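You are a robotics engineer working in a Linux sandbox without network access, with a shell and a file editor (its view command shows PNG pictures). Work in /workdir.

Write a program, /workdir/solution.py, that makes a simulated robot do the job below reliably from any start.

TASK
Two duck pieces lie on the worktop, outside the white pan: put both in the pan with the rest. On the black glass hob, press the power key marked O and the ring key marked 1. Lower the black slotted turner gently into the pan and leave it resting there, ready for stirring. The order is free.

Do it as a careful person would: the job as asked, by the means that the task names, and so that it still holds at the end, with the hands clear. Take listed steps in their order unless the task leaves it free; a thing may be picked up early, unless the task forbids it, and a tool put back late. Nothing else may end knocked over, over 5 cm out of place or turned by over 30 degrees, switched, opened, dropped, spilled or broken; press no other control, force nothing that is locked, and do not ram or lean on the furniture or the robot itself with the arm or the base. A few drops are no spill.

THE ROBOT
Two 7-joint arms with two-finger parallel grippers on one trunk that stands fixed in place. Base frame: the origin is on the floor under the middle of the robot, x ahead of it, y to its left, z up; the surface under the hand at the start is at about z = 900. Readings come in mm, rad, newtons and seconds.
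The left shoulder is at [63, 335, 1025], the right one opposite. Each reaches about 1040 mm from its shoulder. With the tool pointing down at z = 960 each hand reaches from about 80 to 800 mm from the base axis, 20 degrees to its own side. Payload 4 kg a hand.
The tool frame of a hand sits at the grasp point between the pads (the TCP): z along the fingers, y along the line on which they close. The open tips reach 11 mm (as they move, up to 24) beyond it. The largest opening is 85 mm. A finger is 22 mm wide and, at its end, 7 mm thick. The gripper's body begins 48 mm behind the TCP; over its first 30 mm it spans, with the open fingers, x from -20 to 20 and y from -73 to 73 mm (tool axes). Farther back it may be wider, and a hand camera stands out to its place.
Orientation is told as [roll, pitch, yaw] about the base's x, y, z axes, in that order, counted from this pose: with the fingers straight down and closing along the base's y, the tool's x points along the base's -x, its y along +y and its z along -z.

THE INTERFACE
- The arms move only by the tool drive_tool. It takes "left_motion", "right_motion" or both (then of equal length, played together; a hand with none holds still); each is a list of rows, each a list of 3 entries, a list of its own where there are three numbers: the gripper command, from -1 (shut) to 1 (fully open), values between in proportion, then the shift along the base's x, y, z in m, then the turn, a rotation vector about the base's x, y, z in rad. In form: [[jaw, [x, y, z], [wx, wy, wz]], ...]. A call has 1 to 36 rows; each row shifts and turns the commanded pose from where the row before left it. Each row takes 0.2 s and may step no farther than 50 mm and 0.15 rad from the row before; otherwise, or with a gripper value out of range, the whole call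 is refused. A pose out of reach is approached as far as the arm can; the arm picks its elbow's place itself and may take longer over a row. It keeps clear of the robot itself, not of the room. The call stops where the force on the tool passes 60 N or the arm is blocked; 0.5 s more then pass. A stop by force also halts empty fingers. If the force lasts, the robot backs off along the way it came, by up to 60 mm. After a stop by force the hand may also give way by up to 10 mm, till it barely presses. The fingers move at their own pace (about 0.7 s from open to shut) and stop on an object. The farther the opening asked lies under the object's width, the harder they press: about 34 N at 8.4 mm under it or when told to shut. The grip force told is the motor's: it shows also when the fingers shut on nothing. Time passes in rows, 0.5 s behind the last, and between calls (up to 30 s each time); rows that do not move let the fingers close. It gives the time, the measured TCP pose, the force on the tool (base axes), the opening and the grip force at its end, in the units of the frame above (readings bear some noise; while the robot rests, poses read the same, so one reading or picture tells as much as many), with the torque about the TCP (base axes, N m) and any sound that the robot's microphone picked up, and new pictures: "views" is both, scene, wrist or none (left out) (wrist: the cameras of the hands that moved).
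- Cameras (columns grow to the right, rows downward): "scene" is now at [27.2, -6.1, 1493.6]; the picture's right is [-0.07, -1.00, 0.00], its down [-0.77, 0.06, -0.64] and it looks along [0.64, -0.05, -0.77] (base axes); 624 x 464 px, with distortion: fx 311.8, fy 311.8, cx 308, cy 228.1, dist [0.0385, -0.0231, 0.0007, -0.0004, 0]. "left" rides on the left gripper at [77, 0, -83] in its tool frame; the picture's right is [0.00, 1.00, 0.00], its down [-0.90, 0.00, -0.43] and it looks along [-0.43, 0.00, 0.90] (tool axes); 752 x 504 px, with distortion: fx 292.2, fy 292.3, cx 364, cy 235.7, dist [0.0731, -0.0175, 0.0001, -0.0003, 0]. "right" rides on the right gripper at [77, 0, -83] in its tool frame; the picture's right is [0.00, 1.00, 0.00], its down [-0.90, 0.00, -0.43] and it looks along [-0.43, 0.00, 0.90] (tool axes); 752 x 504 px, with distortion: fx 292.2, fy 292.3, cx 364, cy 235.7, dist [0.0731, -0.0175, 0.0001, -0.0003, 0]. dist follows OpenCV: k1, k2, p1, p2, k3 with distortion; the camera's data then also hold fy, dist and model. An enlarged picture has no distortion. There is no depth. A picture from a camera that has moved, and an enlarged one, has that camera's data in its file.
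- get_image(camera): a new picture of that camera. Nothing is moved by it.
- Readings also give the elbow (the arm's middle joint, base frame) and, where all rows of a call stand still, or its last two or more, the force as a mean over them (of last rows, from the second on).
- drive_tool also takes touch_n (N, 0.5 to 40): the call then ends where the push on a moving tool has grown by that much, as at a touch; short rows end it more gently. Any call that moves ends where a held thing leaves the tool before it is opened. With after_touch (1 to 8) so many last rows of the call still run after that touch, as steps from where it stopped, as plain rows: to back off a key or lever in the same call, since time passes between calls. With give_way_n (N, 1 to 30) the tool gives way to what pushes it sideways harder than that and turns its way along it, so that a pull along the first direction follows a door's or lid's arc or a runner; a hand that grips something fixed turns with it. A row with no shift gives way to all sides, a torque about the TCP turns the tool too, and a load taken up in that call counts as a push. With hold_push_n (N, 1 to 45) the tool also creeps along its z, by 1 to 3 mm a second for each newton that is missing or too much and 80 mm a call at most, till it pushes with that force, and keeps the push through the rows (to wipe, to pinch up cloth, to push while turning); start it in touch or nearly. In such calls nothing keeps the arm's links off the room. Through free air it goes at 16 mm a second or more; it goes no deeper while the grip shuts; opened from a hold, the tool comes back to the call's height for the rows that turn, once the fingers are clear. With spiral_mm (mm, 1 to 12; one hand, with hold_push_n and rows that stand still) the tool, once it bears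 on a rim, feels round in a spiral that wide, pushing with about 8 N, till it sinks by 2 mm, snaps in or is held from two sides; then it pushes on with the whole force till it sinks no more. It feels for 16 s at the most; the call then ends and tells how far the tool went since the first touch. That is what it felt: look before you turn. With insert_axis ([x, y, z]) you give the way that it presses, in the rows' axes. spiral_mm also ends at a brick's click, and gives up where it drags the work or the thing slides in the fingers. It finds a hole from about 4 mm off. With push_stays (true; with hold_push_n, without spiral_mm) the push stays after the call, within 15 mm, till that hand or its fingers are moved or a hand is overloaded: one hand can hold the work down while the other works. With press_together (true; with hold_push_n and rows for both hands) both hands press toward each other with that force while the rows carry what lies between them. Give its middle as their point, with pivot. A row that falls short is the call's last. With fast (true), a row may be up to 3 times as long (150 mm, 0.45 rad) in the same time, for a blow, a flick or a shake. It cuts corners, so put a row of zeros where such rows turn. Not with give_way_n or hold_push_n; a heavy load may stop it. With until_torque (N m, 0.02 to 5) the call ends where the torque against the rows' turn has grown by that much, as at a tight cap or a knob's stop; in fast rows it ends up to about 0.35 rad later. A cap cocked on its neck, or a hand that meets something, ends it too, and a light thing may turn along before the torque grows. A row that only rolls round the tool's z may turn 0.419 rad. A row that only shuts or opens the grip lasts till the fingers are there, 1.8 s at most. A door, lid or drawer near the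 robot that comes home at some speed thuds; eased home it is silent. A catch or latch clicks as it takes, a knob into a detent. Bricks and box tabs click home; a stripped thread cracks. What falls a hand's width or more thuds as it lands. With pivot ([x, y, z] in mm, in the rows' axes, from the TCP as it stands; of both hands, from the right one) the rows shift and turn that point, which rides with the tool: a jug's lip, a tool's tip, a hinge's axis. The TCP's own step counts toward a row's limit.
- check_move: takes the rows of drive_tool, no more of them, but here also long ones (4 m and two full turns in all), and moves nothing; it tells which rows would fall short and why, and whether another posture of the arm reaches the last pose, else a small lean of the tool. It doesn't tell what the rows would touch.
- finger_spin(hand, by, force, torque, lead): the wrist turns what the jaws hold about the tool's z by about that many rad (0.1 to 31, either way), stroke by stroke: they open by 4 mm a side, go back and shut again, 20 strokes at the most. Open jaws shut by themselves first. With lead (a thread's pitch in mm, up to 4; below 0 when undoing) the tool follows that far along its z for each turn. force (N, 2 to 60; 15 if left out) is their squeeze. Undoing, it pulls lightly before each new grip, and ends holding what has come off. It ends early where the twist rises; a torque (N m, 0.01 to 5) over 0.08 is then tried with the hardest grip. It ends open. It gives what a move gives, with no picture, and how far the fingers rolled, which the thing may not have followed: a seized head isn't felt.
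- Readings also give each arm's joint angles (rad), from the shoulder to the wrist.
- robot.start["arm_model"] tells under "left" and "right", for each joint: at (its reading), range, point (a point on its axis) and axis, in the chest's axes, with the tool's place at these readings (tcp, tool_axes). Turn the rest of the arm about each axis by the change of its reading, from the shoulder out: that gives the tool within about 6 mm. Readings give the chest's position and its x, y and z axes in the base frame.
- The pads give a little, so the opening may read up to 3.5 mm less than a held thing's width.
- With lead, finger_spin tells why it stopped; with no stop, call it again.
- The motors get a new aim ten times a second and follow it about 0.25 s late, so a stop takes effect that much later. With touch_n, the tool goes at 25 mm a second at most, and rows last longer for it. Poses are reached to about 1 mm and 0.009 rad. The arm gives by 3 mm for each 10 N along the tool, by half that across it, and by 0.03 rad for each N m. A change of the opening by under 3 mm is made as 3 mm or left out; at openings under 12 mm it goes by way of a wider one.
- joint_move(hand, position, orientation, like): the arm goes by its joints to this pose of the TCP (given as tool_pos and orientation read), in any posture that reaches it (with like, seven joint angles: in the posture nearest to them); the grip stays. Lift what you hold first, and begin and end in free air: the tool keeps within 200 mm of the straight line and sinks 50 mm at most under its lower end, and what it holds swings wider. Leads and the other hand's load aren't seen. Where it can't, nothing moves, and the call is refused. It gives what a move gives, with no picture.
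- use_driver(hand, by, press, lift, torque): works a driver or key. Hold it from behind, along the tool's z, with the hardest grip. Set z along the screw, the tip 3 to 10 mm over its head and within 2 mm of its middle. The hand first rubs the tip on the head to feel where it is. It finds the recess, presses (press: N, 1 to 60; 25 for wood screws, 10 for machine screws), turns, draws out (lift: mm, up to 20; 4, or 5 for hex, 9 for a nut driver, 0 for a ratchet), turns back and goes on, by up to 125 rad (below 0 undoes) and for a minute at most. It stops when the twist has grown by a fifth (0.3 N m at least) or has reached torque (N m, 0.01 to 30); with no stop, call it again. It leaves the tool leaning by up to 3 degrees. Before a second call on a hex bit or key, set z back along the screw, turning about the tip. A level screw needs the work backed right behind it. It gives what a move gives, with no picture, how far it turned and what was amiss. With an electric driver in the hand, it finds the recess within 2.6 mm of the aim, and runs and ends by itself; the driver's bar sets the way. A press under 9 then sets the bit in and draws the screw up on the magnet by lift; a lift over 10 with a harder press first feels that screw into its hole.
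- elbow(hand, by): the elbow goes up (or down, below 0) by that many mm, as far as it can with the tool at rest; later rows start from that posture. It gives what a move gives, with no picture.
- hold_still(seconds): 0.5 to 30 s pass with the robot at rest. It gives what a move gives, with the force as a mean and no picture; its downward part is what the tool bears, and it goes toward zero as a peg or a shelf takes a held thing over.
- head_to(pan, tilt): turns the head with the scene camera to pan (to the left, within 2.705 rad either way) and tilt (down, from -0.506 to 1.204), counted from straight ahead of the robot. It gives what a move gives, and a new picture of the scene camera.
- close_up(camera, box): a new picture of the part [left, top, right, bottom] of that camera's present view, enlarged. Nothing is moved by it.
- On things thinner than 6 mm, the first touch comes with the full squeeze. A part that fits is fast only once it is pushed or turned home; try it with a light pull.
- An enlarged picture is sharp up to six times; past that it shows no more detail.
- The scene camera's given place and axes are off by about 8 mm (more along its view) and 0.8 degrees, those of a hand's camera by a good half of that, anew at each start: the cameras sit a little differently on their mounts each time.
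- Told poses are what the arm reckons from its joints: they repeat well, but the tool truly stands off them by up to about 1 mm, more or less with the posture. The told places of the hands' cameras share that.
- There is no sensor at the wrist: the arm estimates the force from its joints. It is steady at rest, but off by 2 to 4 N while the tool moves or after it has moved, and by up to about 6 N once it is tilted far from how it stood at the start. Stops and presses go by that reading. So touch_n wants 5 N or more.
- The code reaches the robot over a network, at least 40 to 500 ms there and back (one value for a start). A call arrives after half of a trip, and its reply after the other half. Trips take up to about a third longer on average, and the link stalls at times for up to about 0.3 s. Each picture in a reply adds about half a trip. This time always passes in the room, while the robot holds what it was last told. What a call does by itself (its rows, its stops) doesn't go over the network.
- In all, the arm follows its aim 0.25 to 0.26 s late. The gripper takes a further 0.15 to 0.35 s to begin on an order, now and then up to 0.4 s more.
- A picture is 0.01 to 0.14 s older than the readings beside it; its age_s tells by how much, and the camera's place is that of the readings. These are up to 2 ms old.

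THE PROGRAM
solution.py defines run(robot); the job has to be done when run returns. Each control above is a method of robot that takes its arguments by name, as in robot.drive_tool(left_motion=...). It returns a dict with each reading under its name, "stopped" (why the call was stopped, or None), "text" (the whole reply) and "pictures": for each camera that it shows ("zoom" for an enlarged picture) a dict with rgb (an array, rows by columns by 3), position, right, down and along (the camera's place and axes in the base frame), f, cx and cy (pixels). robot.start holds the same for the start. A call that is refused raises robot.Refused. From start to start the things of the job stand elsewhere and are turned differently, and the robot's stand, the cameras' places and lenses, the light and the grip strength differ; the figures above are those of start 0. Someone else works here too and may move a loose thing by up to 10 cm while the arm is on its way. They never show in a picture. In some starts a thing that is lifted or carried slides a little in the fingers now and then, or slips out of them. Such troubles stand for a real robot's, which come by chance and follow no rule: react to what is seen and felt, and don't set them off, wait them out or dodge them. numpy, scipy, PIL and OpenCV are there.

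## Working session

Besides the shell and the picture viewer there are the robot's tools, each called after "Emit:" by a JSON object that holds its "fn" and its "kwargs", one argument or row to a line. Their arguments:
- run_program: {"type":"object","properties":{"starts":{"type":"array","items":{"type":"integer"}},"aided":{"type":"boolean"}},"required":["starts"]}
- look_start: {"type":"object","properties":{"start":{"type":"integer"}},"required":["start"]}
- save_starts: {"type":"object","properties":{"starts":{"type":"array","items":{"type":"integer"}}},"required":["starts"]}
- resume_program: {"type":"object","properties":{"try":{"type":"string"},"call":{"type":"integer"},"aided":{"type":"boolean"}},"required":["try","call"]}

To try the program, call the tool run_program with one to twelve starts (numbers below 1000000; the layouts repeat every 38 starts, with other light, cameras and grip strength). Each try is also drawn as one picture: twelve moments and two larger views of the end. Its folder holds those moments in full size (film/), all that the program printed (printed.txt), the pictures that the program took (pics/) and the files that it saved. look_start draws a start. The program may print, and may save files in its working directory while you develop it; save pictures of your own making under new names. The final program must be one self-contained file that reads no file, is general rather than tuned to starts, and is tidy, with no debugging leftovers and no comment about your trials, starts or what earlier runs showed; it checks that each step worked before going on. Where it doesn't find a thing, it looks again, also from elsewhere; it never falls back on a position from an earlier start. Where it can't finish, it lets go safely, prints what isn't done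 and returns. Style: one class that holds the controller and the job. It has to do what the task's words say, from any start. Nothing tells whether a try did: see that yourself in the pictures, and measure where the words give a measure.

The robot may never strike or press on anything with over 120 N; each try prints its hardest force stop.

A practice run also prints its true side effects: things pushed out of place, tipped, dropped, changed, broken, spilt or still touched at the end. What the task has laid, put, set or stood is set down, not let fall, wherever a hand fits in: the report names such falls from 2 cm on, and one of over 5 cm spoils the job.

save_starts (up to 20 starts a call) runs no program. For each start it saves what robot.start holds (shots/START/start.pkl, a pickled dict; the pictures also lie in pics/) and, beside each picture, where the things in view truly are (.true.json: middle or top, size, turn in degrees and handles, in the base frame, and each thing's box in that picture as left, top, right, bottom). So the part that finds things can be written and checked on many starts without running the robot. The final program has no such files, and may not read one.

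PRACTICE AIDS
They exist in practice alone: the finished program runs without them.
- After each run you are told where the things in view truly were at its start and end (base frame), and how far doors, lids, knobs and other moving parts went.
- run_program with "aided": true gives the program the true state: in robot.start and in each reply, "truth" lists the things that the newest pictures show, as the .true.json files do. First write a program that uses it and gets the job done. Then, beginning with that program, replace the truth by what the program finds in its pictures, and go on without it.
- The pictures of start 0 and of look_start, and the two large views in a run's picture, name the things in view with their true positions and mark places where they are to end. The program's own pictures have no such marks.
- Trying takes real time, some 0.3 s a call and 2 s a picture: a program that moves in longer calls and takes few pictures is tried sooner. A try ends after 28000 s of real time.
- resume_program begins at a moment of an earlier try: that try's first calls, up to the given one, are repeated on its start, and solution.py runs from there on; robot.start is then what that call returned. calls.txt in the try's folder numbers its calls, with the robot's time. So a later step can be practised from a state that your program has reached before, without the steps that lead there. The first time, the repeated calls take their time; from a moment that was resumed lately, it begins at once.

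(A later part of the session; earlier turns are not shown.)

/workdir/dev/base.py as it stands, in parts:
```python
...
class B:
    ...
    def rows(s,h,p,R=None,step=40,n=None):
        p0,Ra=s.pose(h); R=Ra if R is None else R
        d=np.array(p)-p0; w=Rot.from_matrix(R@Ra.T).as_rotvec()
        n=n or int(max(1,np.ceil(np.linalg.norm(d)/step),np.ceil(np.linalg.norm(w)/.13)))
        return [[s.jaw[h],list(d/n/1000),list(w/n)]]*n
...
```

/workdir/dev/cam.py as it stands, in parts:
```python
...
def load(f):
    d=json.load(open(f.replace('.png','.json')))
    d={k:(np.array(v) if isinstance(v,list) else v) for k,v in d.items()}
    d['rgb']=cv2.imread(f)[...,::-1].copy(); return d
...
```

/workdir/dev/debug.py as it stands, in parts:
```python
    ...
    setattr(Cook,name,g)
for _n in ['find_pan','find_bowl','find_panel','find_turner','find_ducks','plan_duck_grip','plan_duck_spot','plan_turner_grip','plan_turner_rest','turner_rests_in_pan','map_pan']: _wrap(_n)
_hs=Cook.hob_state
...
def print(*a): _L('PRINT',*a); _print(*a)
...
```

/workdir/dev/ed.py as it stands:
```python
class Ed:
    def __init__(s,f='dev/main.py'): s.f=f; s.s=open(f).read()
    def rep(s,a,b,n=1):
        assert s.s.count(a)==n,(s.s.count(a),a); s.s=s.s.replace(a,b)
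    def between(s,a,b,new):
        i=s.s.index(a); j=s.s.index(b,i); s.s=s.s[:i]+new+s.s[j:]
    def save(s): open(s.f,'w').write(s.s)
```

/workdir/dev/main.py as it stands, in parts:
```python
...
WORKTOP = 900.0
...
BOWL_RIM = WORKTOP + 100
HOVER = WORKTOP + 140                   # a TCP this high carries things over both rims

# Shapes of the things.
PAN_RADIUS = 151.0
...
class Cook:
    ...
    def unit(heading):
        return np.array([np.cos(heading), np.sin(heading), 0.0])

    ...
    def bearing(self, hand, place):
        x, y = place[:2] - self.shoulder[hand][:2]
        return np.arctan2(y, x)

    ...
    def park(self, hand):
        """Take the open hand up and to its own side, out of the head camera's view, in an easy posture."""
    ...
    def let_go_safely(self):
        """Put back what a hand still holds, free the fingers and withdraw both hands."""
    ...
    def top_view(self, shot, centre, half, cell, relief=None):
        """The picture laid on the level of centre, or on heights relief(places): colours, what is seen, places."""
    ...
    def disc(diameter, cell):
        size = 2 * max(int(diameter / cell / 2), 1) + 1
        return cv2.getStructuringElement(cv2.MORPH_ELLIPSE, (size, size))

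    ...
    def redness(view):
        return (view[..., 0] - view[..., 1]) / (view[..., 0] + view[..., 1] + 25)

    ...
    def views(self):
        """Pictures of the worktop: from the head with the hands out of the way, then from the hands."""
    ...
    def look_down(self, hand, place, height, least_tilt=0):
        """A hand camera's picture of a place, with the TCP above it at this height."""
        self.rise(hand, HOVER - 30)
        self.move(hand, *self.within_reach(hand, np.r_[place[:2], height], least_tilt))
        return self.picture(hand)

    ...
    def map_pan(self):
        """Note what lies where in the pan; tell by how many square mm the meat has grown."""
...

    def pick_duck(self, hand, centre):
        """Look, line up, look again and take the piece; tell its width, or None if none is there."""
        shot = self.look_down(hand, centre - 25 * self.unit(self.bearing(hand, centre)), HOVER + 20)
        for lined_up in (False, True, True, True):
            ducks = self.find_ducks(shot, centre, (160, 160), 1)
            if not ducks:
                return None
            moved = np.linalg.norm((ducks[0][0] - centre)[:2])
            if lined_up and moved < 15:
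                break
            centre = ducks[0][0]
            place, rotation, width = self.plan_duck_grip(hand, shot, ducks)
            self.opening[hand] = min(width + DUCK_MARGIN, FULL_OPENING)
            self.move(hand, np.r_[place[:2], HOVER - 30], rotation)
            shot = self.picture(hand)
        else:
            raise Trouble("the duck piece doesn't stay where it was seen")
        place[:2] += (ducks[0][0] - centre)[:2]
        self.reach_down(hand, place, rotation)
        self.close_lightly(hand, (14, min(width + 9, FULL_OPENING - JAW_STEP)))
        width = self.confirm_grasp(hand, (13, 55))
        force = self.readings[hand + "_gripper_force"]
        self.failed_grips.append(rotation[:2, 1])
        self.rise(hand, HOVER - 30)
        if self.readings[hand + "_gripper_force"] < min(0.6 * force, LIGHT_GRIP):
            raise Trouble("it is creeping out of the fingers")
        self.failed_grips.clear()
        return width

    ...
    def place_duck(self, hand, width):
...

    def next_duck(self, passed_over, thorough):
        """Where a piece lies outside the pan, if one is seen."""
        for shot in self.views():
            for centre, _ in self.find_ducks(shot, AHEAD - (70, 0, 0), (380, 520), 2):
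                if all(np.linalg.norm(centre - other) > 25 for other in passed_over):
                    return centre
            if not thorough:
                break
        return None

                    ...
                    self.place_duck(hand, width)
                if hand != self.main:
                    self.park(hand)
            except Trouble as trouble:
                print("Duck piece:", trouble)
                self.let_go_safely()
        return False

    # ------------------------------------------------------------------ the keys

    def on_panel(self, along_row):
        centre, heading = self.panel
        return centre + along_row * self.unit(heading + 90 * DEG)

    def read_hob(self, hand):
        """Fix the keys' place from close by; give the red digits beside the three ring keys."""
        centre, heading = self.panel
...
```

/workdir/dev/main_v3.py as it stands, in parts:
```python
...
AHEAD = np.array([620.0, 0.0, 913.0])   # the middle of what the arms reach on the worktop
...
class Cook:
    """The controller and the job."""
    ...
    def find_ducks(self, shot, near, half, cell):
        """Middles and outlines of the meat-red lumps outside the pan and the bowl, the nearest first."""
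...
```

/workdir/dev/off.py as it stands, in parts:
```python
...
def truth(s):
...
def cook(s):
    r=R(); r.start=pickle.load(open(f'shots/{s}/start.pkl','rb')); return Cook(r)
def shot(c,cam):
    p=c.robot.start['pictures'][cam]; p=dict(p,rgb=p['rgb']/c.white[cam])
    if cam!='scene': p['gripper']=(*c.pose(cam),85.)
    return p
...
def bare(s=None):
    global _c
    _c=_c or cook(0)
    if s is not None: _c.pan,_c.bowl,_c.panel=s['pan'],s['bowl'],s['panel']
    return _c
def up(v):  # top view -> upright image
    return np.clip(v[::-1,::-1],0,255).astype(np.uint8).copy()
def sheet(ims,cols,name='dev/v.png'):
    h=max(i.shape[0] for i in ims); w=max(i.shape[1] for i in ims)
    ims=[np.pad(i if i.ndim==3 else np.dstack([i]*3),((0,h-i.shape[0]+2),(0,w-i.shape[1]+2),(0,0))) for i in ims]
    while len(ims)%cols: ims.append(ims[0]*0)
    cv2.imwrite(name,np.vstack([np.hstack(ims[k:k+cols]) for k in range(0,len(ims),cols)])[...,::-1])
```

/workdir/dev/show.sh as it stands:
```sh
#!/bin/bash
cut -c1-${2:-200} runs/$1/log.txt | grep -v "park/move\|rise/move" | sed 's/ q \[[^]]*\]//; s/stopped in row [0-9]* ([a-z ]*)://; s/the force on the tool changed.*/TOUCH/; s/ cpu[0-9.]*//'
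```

View /workdir/dev/v.png

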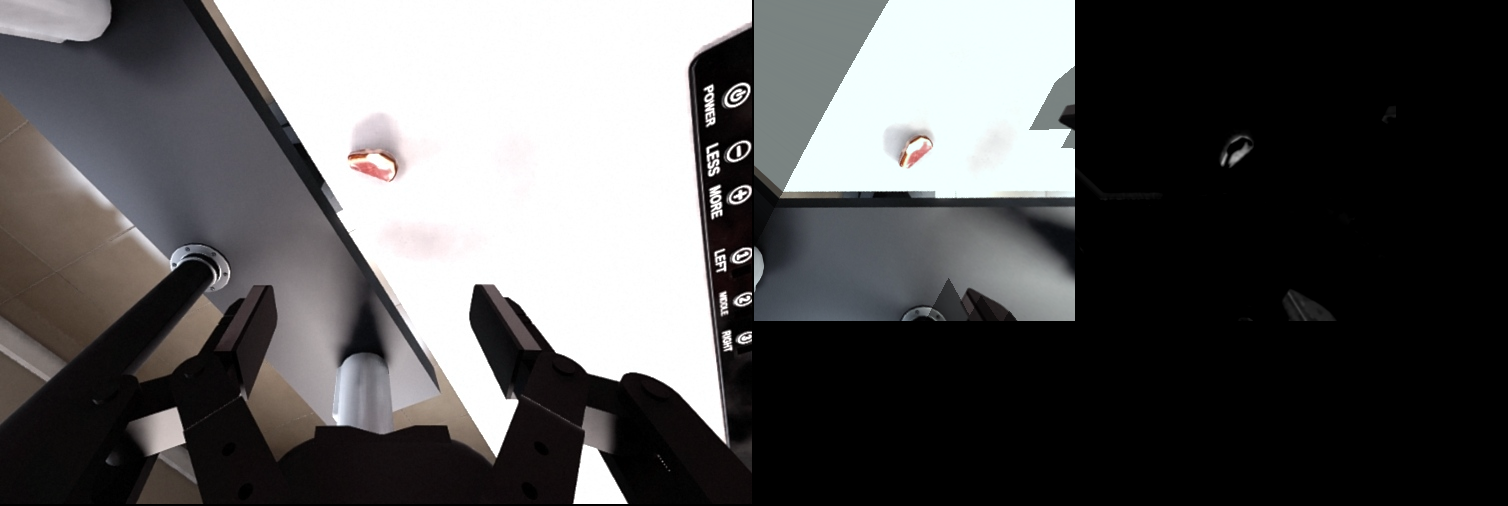

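```bash
cd /workdir; cat > dev/t17.py <<'E'
from off import *
from multiprocessing import Pool
def lumps(c,s,near,close,fill):
    v,seen,pl=c.top_view(s,np.r_[near[:2],913.5],(80,80),1)
    view=cv2.GaussianBlur(v,(0,0),0.7); red=c.redness(view); surplus=view[...,0]-view[...,1]
    meat = ((red > 0.09) & (surplus > 14) & seen).astype(np.uint8)
    meat = cv2.morphologyEx(meat, cv2.MORPH_CLOSE, c.disc(close, 1))
    if fill: meat=ndimage.binary_fill_holes(meat).astype(np.uint8)
    meat = cv2.morphologyEx(meat, cv2.MORPH_OPEN, c.disc(7, 1))
    L,n=ndimage.label(meat); best=None
    flesh = (surplus > 20) & (red < 0.5) & (view[..., 1] - view[..., 2] < 0.4 * surplus)
    for k in range(1,n+1):
        l=L==k; d=np.linalg.norm((pl[l].mean(0)-near)[:2])
        if d<25 and (best is None or l.sum()>best[0]): best=(int(l.sum()),round(d,1),round(float(np.median(surplus[l]))),round(float(flesh[l].mean()),2))
    im=up(v); cs,_=cv2.findContours(meat[::-1,::-1].copy(),cv2.RETR_LIST,cv2.CHAIN_APPROX_NONE); cv2.drawContours(im,cs,-1,(0,255,0),1)
    return best,im[35:-35,35:-35]
ims=[];rows=[]
for d in sorted(glob.glob('runs/01[0-6]_start*')):
    try: S=pickle.load(open(d+'/shots.pkl','rb'))
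    except Exception: continue
    for s in S:
        if 'pick_duck' not in s['caller']: continue
        s['rgb']=cv2.imdecode(s['rgb'],1)/s['white']; c=bare(s)
        T=[np.array(t['centre']) for t in s['truth'] or [] if t['name']=='duck piece' and t['foot_top_z'][0]<903]
        if not T: continue
        t=min(T,key=lambda t:np.linalg.norm((t-s['gripper'][0])[:2]))
        a,_=lumps(c,s,t,7,0); b,im=lumps(c,s,t,11,1)
        rows.append((a[0] if a else 0,d[5:],s['id'],a,b,im))
rows.sort(key=lambda r:r[0])
for r in rows[:16]+rows[-4:]: print(*r[1:5])
print(len(rows),np.mean([r[3][1] for r in rows if r[3]]),np.mean([r[4][1] for r in rows if r[4]]))
sheet([cv2.resize(r[5],None,fx=2,fy=2) for r in rows[:24]],8)
E
python3 dev/t17.py; dev/show.sh 016_start66 190 | grep -A22 "read_hob" | grep -v TRUE | tail -32
```

```text
016_start42 9 (289, np.float64(2.3), 65, 0.78) (468, np.float64(4.4), 43, 0.55)
016_start57 4 (487, np.float64(3.3), 49, 0.75) (641, np.float64(2.5), 38, 0.63)
016_start50 4 (500, np.float64(2.1), 48, 0.81) (636, np.float64(3.5), 44, 0.82)
016_start3 5 (505, np.float64(2.4), 52, 0.77) (584, np.float64(1.6), 48, 0.73)
012_start3 5 (513, np.float64(2.4), 53, 0.79) (588, np.float64(1.7), 48, 0.74)
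016_start66 5 (552, np.float64(3.2), 51, 0.82) (576, np.float64(3.1), 50, 0.81)
016_start57 5 (553, np.float64(2.9), 47, 0.81) (619, np.float64(1.4), 44, 0.78)
012_start7 4 (555, np.float64(1.9), 49, 0.78) (555, np.float64(1.9), 49, 0.78)
012_start7 5 (561, np.float64(6.6), 42, 0.64) (610, np.float64(5.8), 41, 0.62)
016_start74 4 (596, np.float64(5.5), 46, 0.81) (675, np.float64(4.9), 44, 0.78)
012_start34 9 (601, np.float64(8.6), 55, 0.82) (681, np.float64(7.2), 51, 0.79)
016_start45 4 (639, np.float64(4.1), 46, 0.77) (635, np.float64(4.0), 46, 0.77)
016_start72 9 (690, np.float64(3.1), 52, 0.8) (705, np.float64(3.0), 52, 0.79)
012_start34 10 (715, np.float64(7.7), 48, 0.81) (715, np.float64(7.7), 48, 0.81)
012_start29 15 (742, np.float64(4.0), 56, 0.73) (743, np.float64(4.0), 56, 0.73)
012_start10 4 (746, np.float64(2.6), 47, 0.73) (746, np.float64(2.6), 47, 0.73)
012_start29 11 (1152, np.float64(4.7), 63, 0.83) (1156, np.float64(4.8), 63, 0.83)
012_start29 8 (1154, np.float64(4.2), 68, 0.83) (1155, np.float64(4.2), 68, 0.83)
012_start10 10 (1172, np.float64(4.4), 69, 0.88) (1172, np.float64(4.4), 69, 0.88)
016_start67 5 (1195, np.float64(4.1), 58, 0.9) (1195, np.float64(4.1), 58, 0.9)
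69 3.981159420289855 3.9347826086956523
112 222s rt946 r read_hob/move 9 [466.8, -225.3, 1040.9] F [3.8, 2.0, 0.7] w 85.2 g 0.1  
   find_panel (shot22) -> (0.49 [516,-218,906] 0.00)
   hob [0, 0, 0] [0.0, 0.0] (False, False)
115 225s rt952 r press/move 6 [467.6, -87.4, 990.5] F [1.2, 0.7, 1.0] w 0.0 g 33.7  
116 227s rt955 r press/move 7 [513.2, -89.0, 945.9] F [1.0, 3.0, 0.8] w 0.0 g 34.4  
117 231s rt960 r switch_on_ring/press 14 [513.5, -89.2, 930.7] F [3.4, 1.7, 5.2] w 0.0 g 32.6  ['heard: click']
118 232s rt963 r press/move 4 [511.8, -89.3, 944.0] F [0.9, 0.4, -0.3] w 0.0 g 34.2  
119 234s rt965 r press/move 5 [468.7, -88.0, 991.0] F [2.0, 0.6, -1.4] w 0.0 g 34.6  
121 237s rt970 r read_hob/move 6 [460.9, -218.1, 1039.8] F [1.4, 1.3, 0.1] w 85.2 g 0.1  
   find_panel (shot24) -> (0.48 [516,-218,906] 0.00)
   hob [313, 313, 315] [1.0, 0.99] (True, np.False_)
124 240s rt976 r press/move 4 [468.2, -239.3, 990.5] F [2.3, 1.1, 0.6] w 0.0 g 31.6  
125 242s rt978 r press/move 7 [513.4, -238.1, 946.2] F [1.7, 1.2, 0.6] w 0.0 g 32.1  
126 246s rt984 r switch_on_ring/press 14 [511.7, -238.3, 930.6] F [-0.2, 0.7, 6.6] w 0.0 g 32.0  ['heard: click']
127 247s rt986 r press/move 4 [513.5, -238.3, 943.7] F [2.2, 2.0, -0.7] w 0.0 g 32.1  
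128 249s rt988 r press/move 5 [468.6, -238.5, 991.1] F [2.2, 1.0, -0.3] w 0.0 g 32.1  
130 252s rt992 r read_hob/move 3 [460.5, -218.5, 1039.7] F [1.1, -0.7, 1.1] w 85.2 g 0.1  
   find_panel (shot26) -> (0.47 [516,-218,906] 0.00)
   hob [220, 319, 318] [0.63, 0.63] (True, np.True_)
134 258s rt1002 r joint_move [450.1, -560.5, 1160.3] 
PRINT All done.
```

View /workdir/dev/v.png

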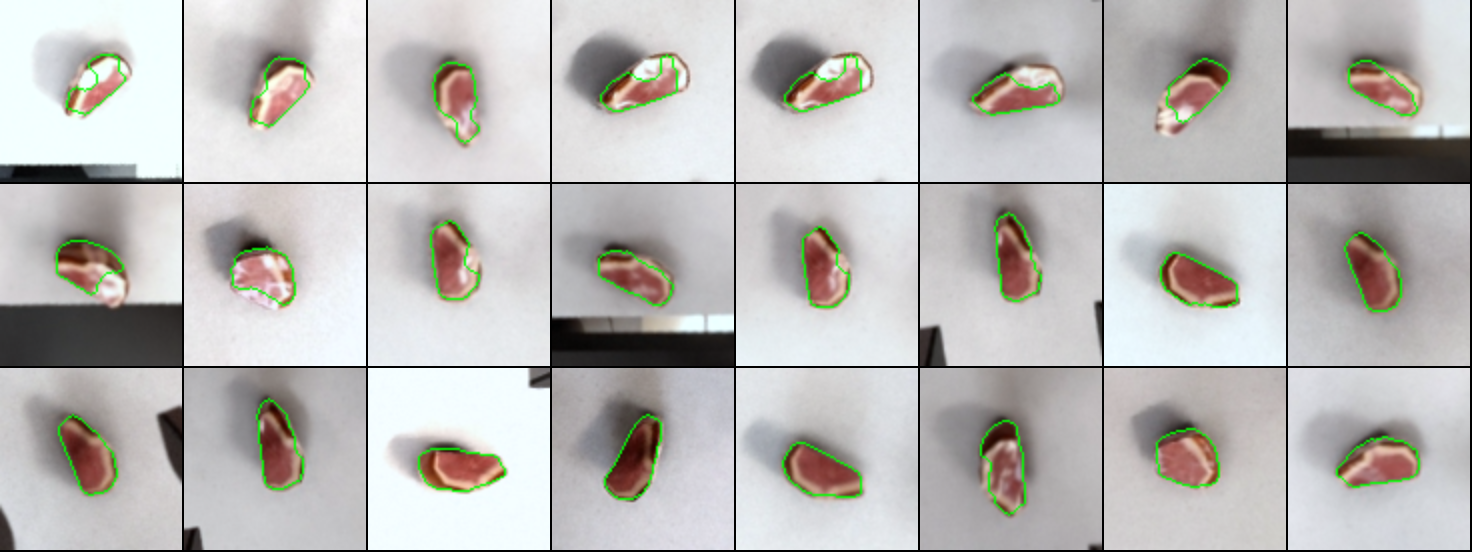

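```bash
cd /workdir; cat > dev/e3.py <<'E'
from ed import Ed
e=Ed()
e.between("        meat = ((red > 0.09) & (surplus > 14) & seen)","            ray = centre - shot[\"position\"]\n            hidden",'''        meat = ((red > 0.09) & (surplus > 14) & seen).astype(np.uint8)
        meat = cv2.morphologyEx(meat, cv2.MORPH_CLOSE, self.disc(9, cell))
        labels, count = ndimage.label(cv2.morphologyEx(meat, cv2.MORPH_OPEN, self.disc(7, cell)))
        ducks = []
        for label in range(1, count + 1):
            lump = labels == label
            if not 200 < lump.sum() * cell ** 2 < 3200 or np.median(surplus[lump]) < 28 or flesh[lump].mean() < 0.25:
                continue
            # White fat and glare show no red, but the thin line of skin round them does.
            whole = meat & cv2.dilate(lump.astype(np.uint8), self.disc(24, cell))
            outline = cv2.convexHull(places[whole > 0, :2].astype(np.float32))
            narrow, wide = sorted(cv2.minAreaRect(outline)[1])
            moments = cv2.moments(outline)
            centre = np.array([moments["m10"] / moments["m00"], moments["m01"] / moments["m00"], places[0, 0, 2]])
''')
e.save()
E
python3 dev/e3.py
cat > dev/t18.py <<'E'
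from off import *
import importlib.util
sp=importlib.util.spec_from_file_location('old','dev/main_v3.py'); old=importlib.util.module_from_spec(sp); sp.loader.exec_module(old)
rows=[]
for d in sorted(glob.glob('runs/01[0-6]_start*')):
    try: S=pickle.load(open(d+'/shots.pkl','rb'))
    except Exception: continue
    for s in S:
        scene='next_duck' in s['caller']
        if 'pick_duck' not in s['caller'] and not scene: continue
        s['rgb']=cv2.imdecode(s['rgb'],1)/s['white']; c=bare(s)
        T=[np.array(t['centre']) for t in s['truth'] or [] if t['name']=='duck piece' and t['foot_top_z'][0]<903]
        if scene:
            D=c.find_ducks(s,AHEAD-(70,0,0),(380,520),2)
            miss=[t for t in T if not any(np.linalg.norm((t-x[0])[:2])<40 for x in D)]; false=[x[0].round() for x in D if not any(np.linalg.norm((t-x[0])[:2])<40 for t in T)]
            if miss or false: print(d,s['id'],s['camera'],'miss',miss,'false',false)
            continue
        if not T: continue
        t=min(T,key=lambda t:np.linalg.norm((t-s['gripper'][0])[:2]))
        a=old.Cook.find_ducks(c,s,t,(160,160),1); b=c.find_ducks(s,t,(160,160),1)
        v,seen,pl=c.top_view(s,np.r_[t[:2],913.5],(45,45),0.5); im=up(v)
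        cv2.polylines(im,[np.round(90-(b[0][1]-t[:2])[:,::-1]*2).astype(np.int32)],True,(0,255,0))
        f=lambda a: (np.linalg.norm((a[0][0]-t)[:2]),cv2.contourArea(a[0][1])) if a else (np.nan,0)
        rows.append((f(a),f(b),len(a),len(b),im))
rows.sort(key=lambda r:r[0][1]/r[1][1])
print(np.nanmean([r[0] for r in rows],0),np.mean([r[1] for r in rows],0),sum(r[2] for r in rows),sum(r[3] for r in rows))
sheet([r[4] for r in rows[:24]],8)
for k in range(38):
    c=cook(k); t=truth(k); c.pan=np.r_[t['pan'][:2],963]; c.bowl=np.r_[t['bowl'][:2],1000]
    D=c.find_ducks(shot(c,'scene'),AHEAD-(70,0,0),(380,520),2); T=t['ducks']
    false=[x[0].round() for x in D if not any(np.linalg.norm((t-x[0])[:2])<40 for t in T)]
    if false: print(k,false)
E
python3 dev/t18.py
```

```text
runs/016_start57 13 scene miss [array([ 744., -103.,  924.])] false []
runs/016_start67 8 scene miss [array([ 767., -179.,  924.])] false []
runs/016_start67 13 scene miss [array([ 767., -179.,  924.])] false []
[  4.00082034 811.49275362] [  3.92868929 843.94927536] 77 78
```

View /workdir/dev/v.png

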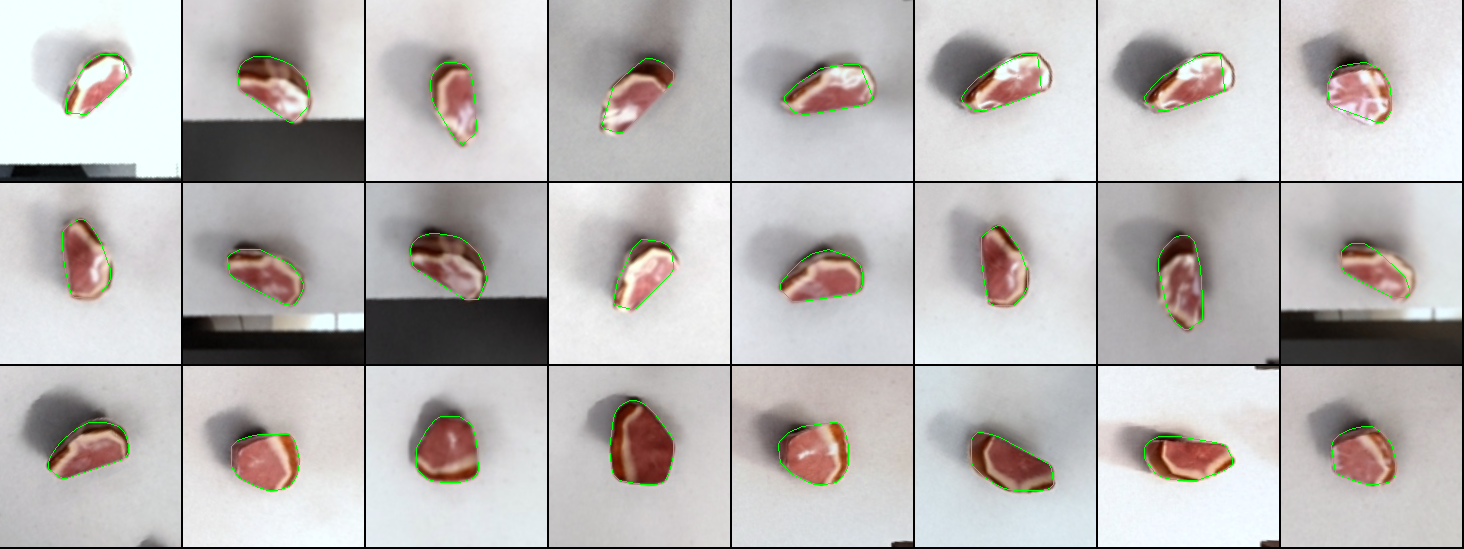

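```bash
cd /workdir; cat > dev/e4.py <<'E'
from ed import Ed
e=Ed()
e.rep('''    def pick_duck(self, hand, centre):
        """Look, line up, look again and take the piece; tell its width, or None if none is there."""
        shot = self.look_down(hand, centre - 25 * self.unit(self.bearing(hand, centre)), HOVER + 20)
''','''    def pick_duck(self, hand, centre, back, height):
        """Look, line up, look again and take the piece; tell its width, or None if none is seen."""
        shot = self.look_down(hand, centre - back * self.unit(self.bearing(hand, centre)), height)
''')
e.between("    def next_duck(self","    # ------------------------------------------------------------------ the keys",'''    def next_duck(self, missed, thorough):
        """Where a piece lies outside the pan, if one is seen, and a close look that hasn't missed it yet."""
        for shot in self.views():
            for centre, _ in self.find_ducks(shot, AHEAD - (70, 0, 0), (380, 520), 2):
                misses = sum(np.linalg.norm(centre - other) < 25 for other in missed)
                if misses < len(CLOSE_LOOKS):
                    return centre, CLOSE_LOOKS[misses]
            if not thorough:
                break
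        return None, None

    def put_ducks_in_pan(self):
        """Done when two pieces have arrived in the pan and none is seen outside it."""
        arrived, missed, carried = 0, [], False
        for _ in range(14):
            try:
                if carried or self.meat is None:
                    arrived += self.map_pan() > 200
                    carried = False
                centre, look = self.next_duck(missed, thorough=arrived < 2)
                if centre is None:
                    return arrived >= 2
                near = np.linalg.norm((centre - self.shoulder[self.main])[:2]) < 800
                hand = self.main if near else self.helper
                width = self.pick_duck(hand, centre, *look)
                if width is None:
                    missed.append(centre)
                else:
                    carried = True
                    self.place_duck(hand, width)
                if hand != self.main:
                    self.park(hand)
            except Trouble as trouble:
                print("Duck piece:", trouble)
                self.let_go_safely()
        return False

''')
e.rep('''HOVER = WORKTOP + 140                   # a TCP this high carries things over both rims
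''','''HOVER = WORKTOP + 140                   # a TCP this high carries things over both rims
CLOSE_LOOKS = ((25, HOVER + 20), (-15, HOVER - 25), (0, HOVER + 110))   # TCP short of a piece, and its height
''')
e.save()
E
python3 dev/e4.py; sed -i "s/'find_turner','find_ducks'/'find_turner','find_turner_in_pan','find_ducks'/" dev/debug.py; cat dev/main.py dev/debug.py > solution.py; python3 -c "import solution"
```

```text
(no output)
```

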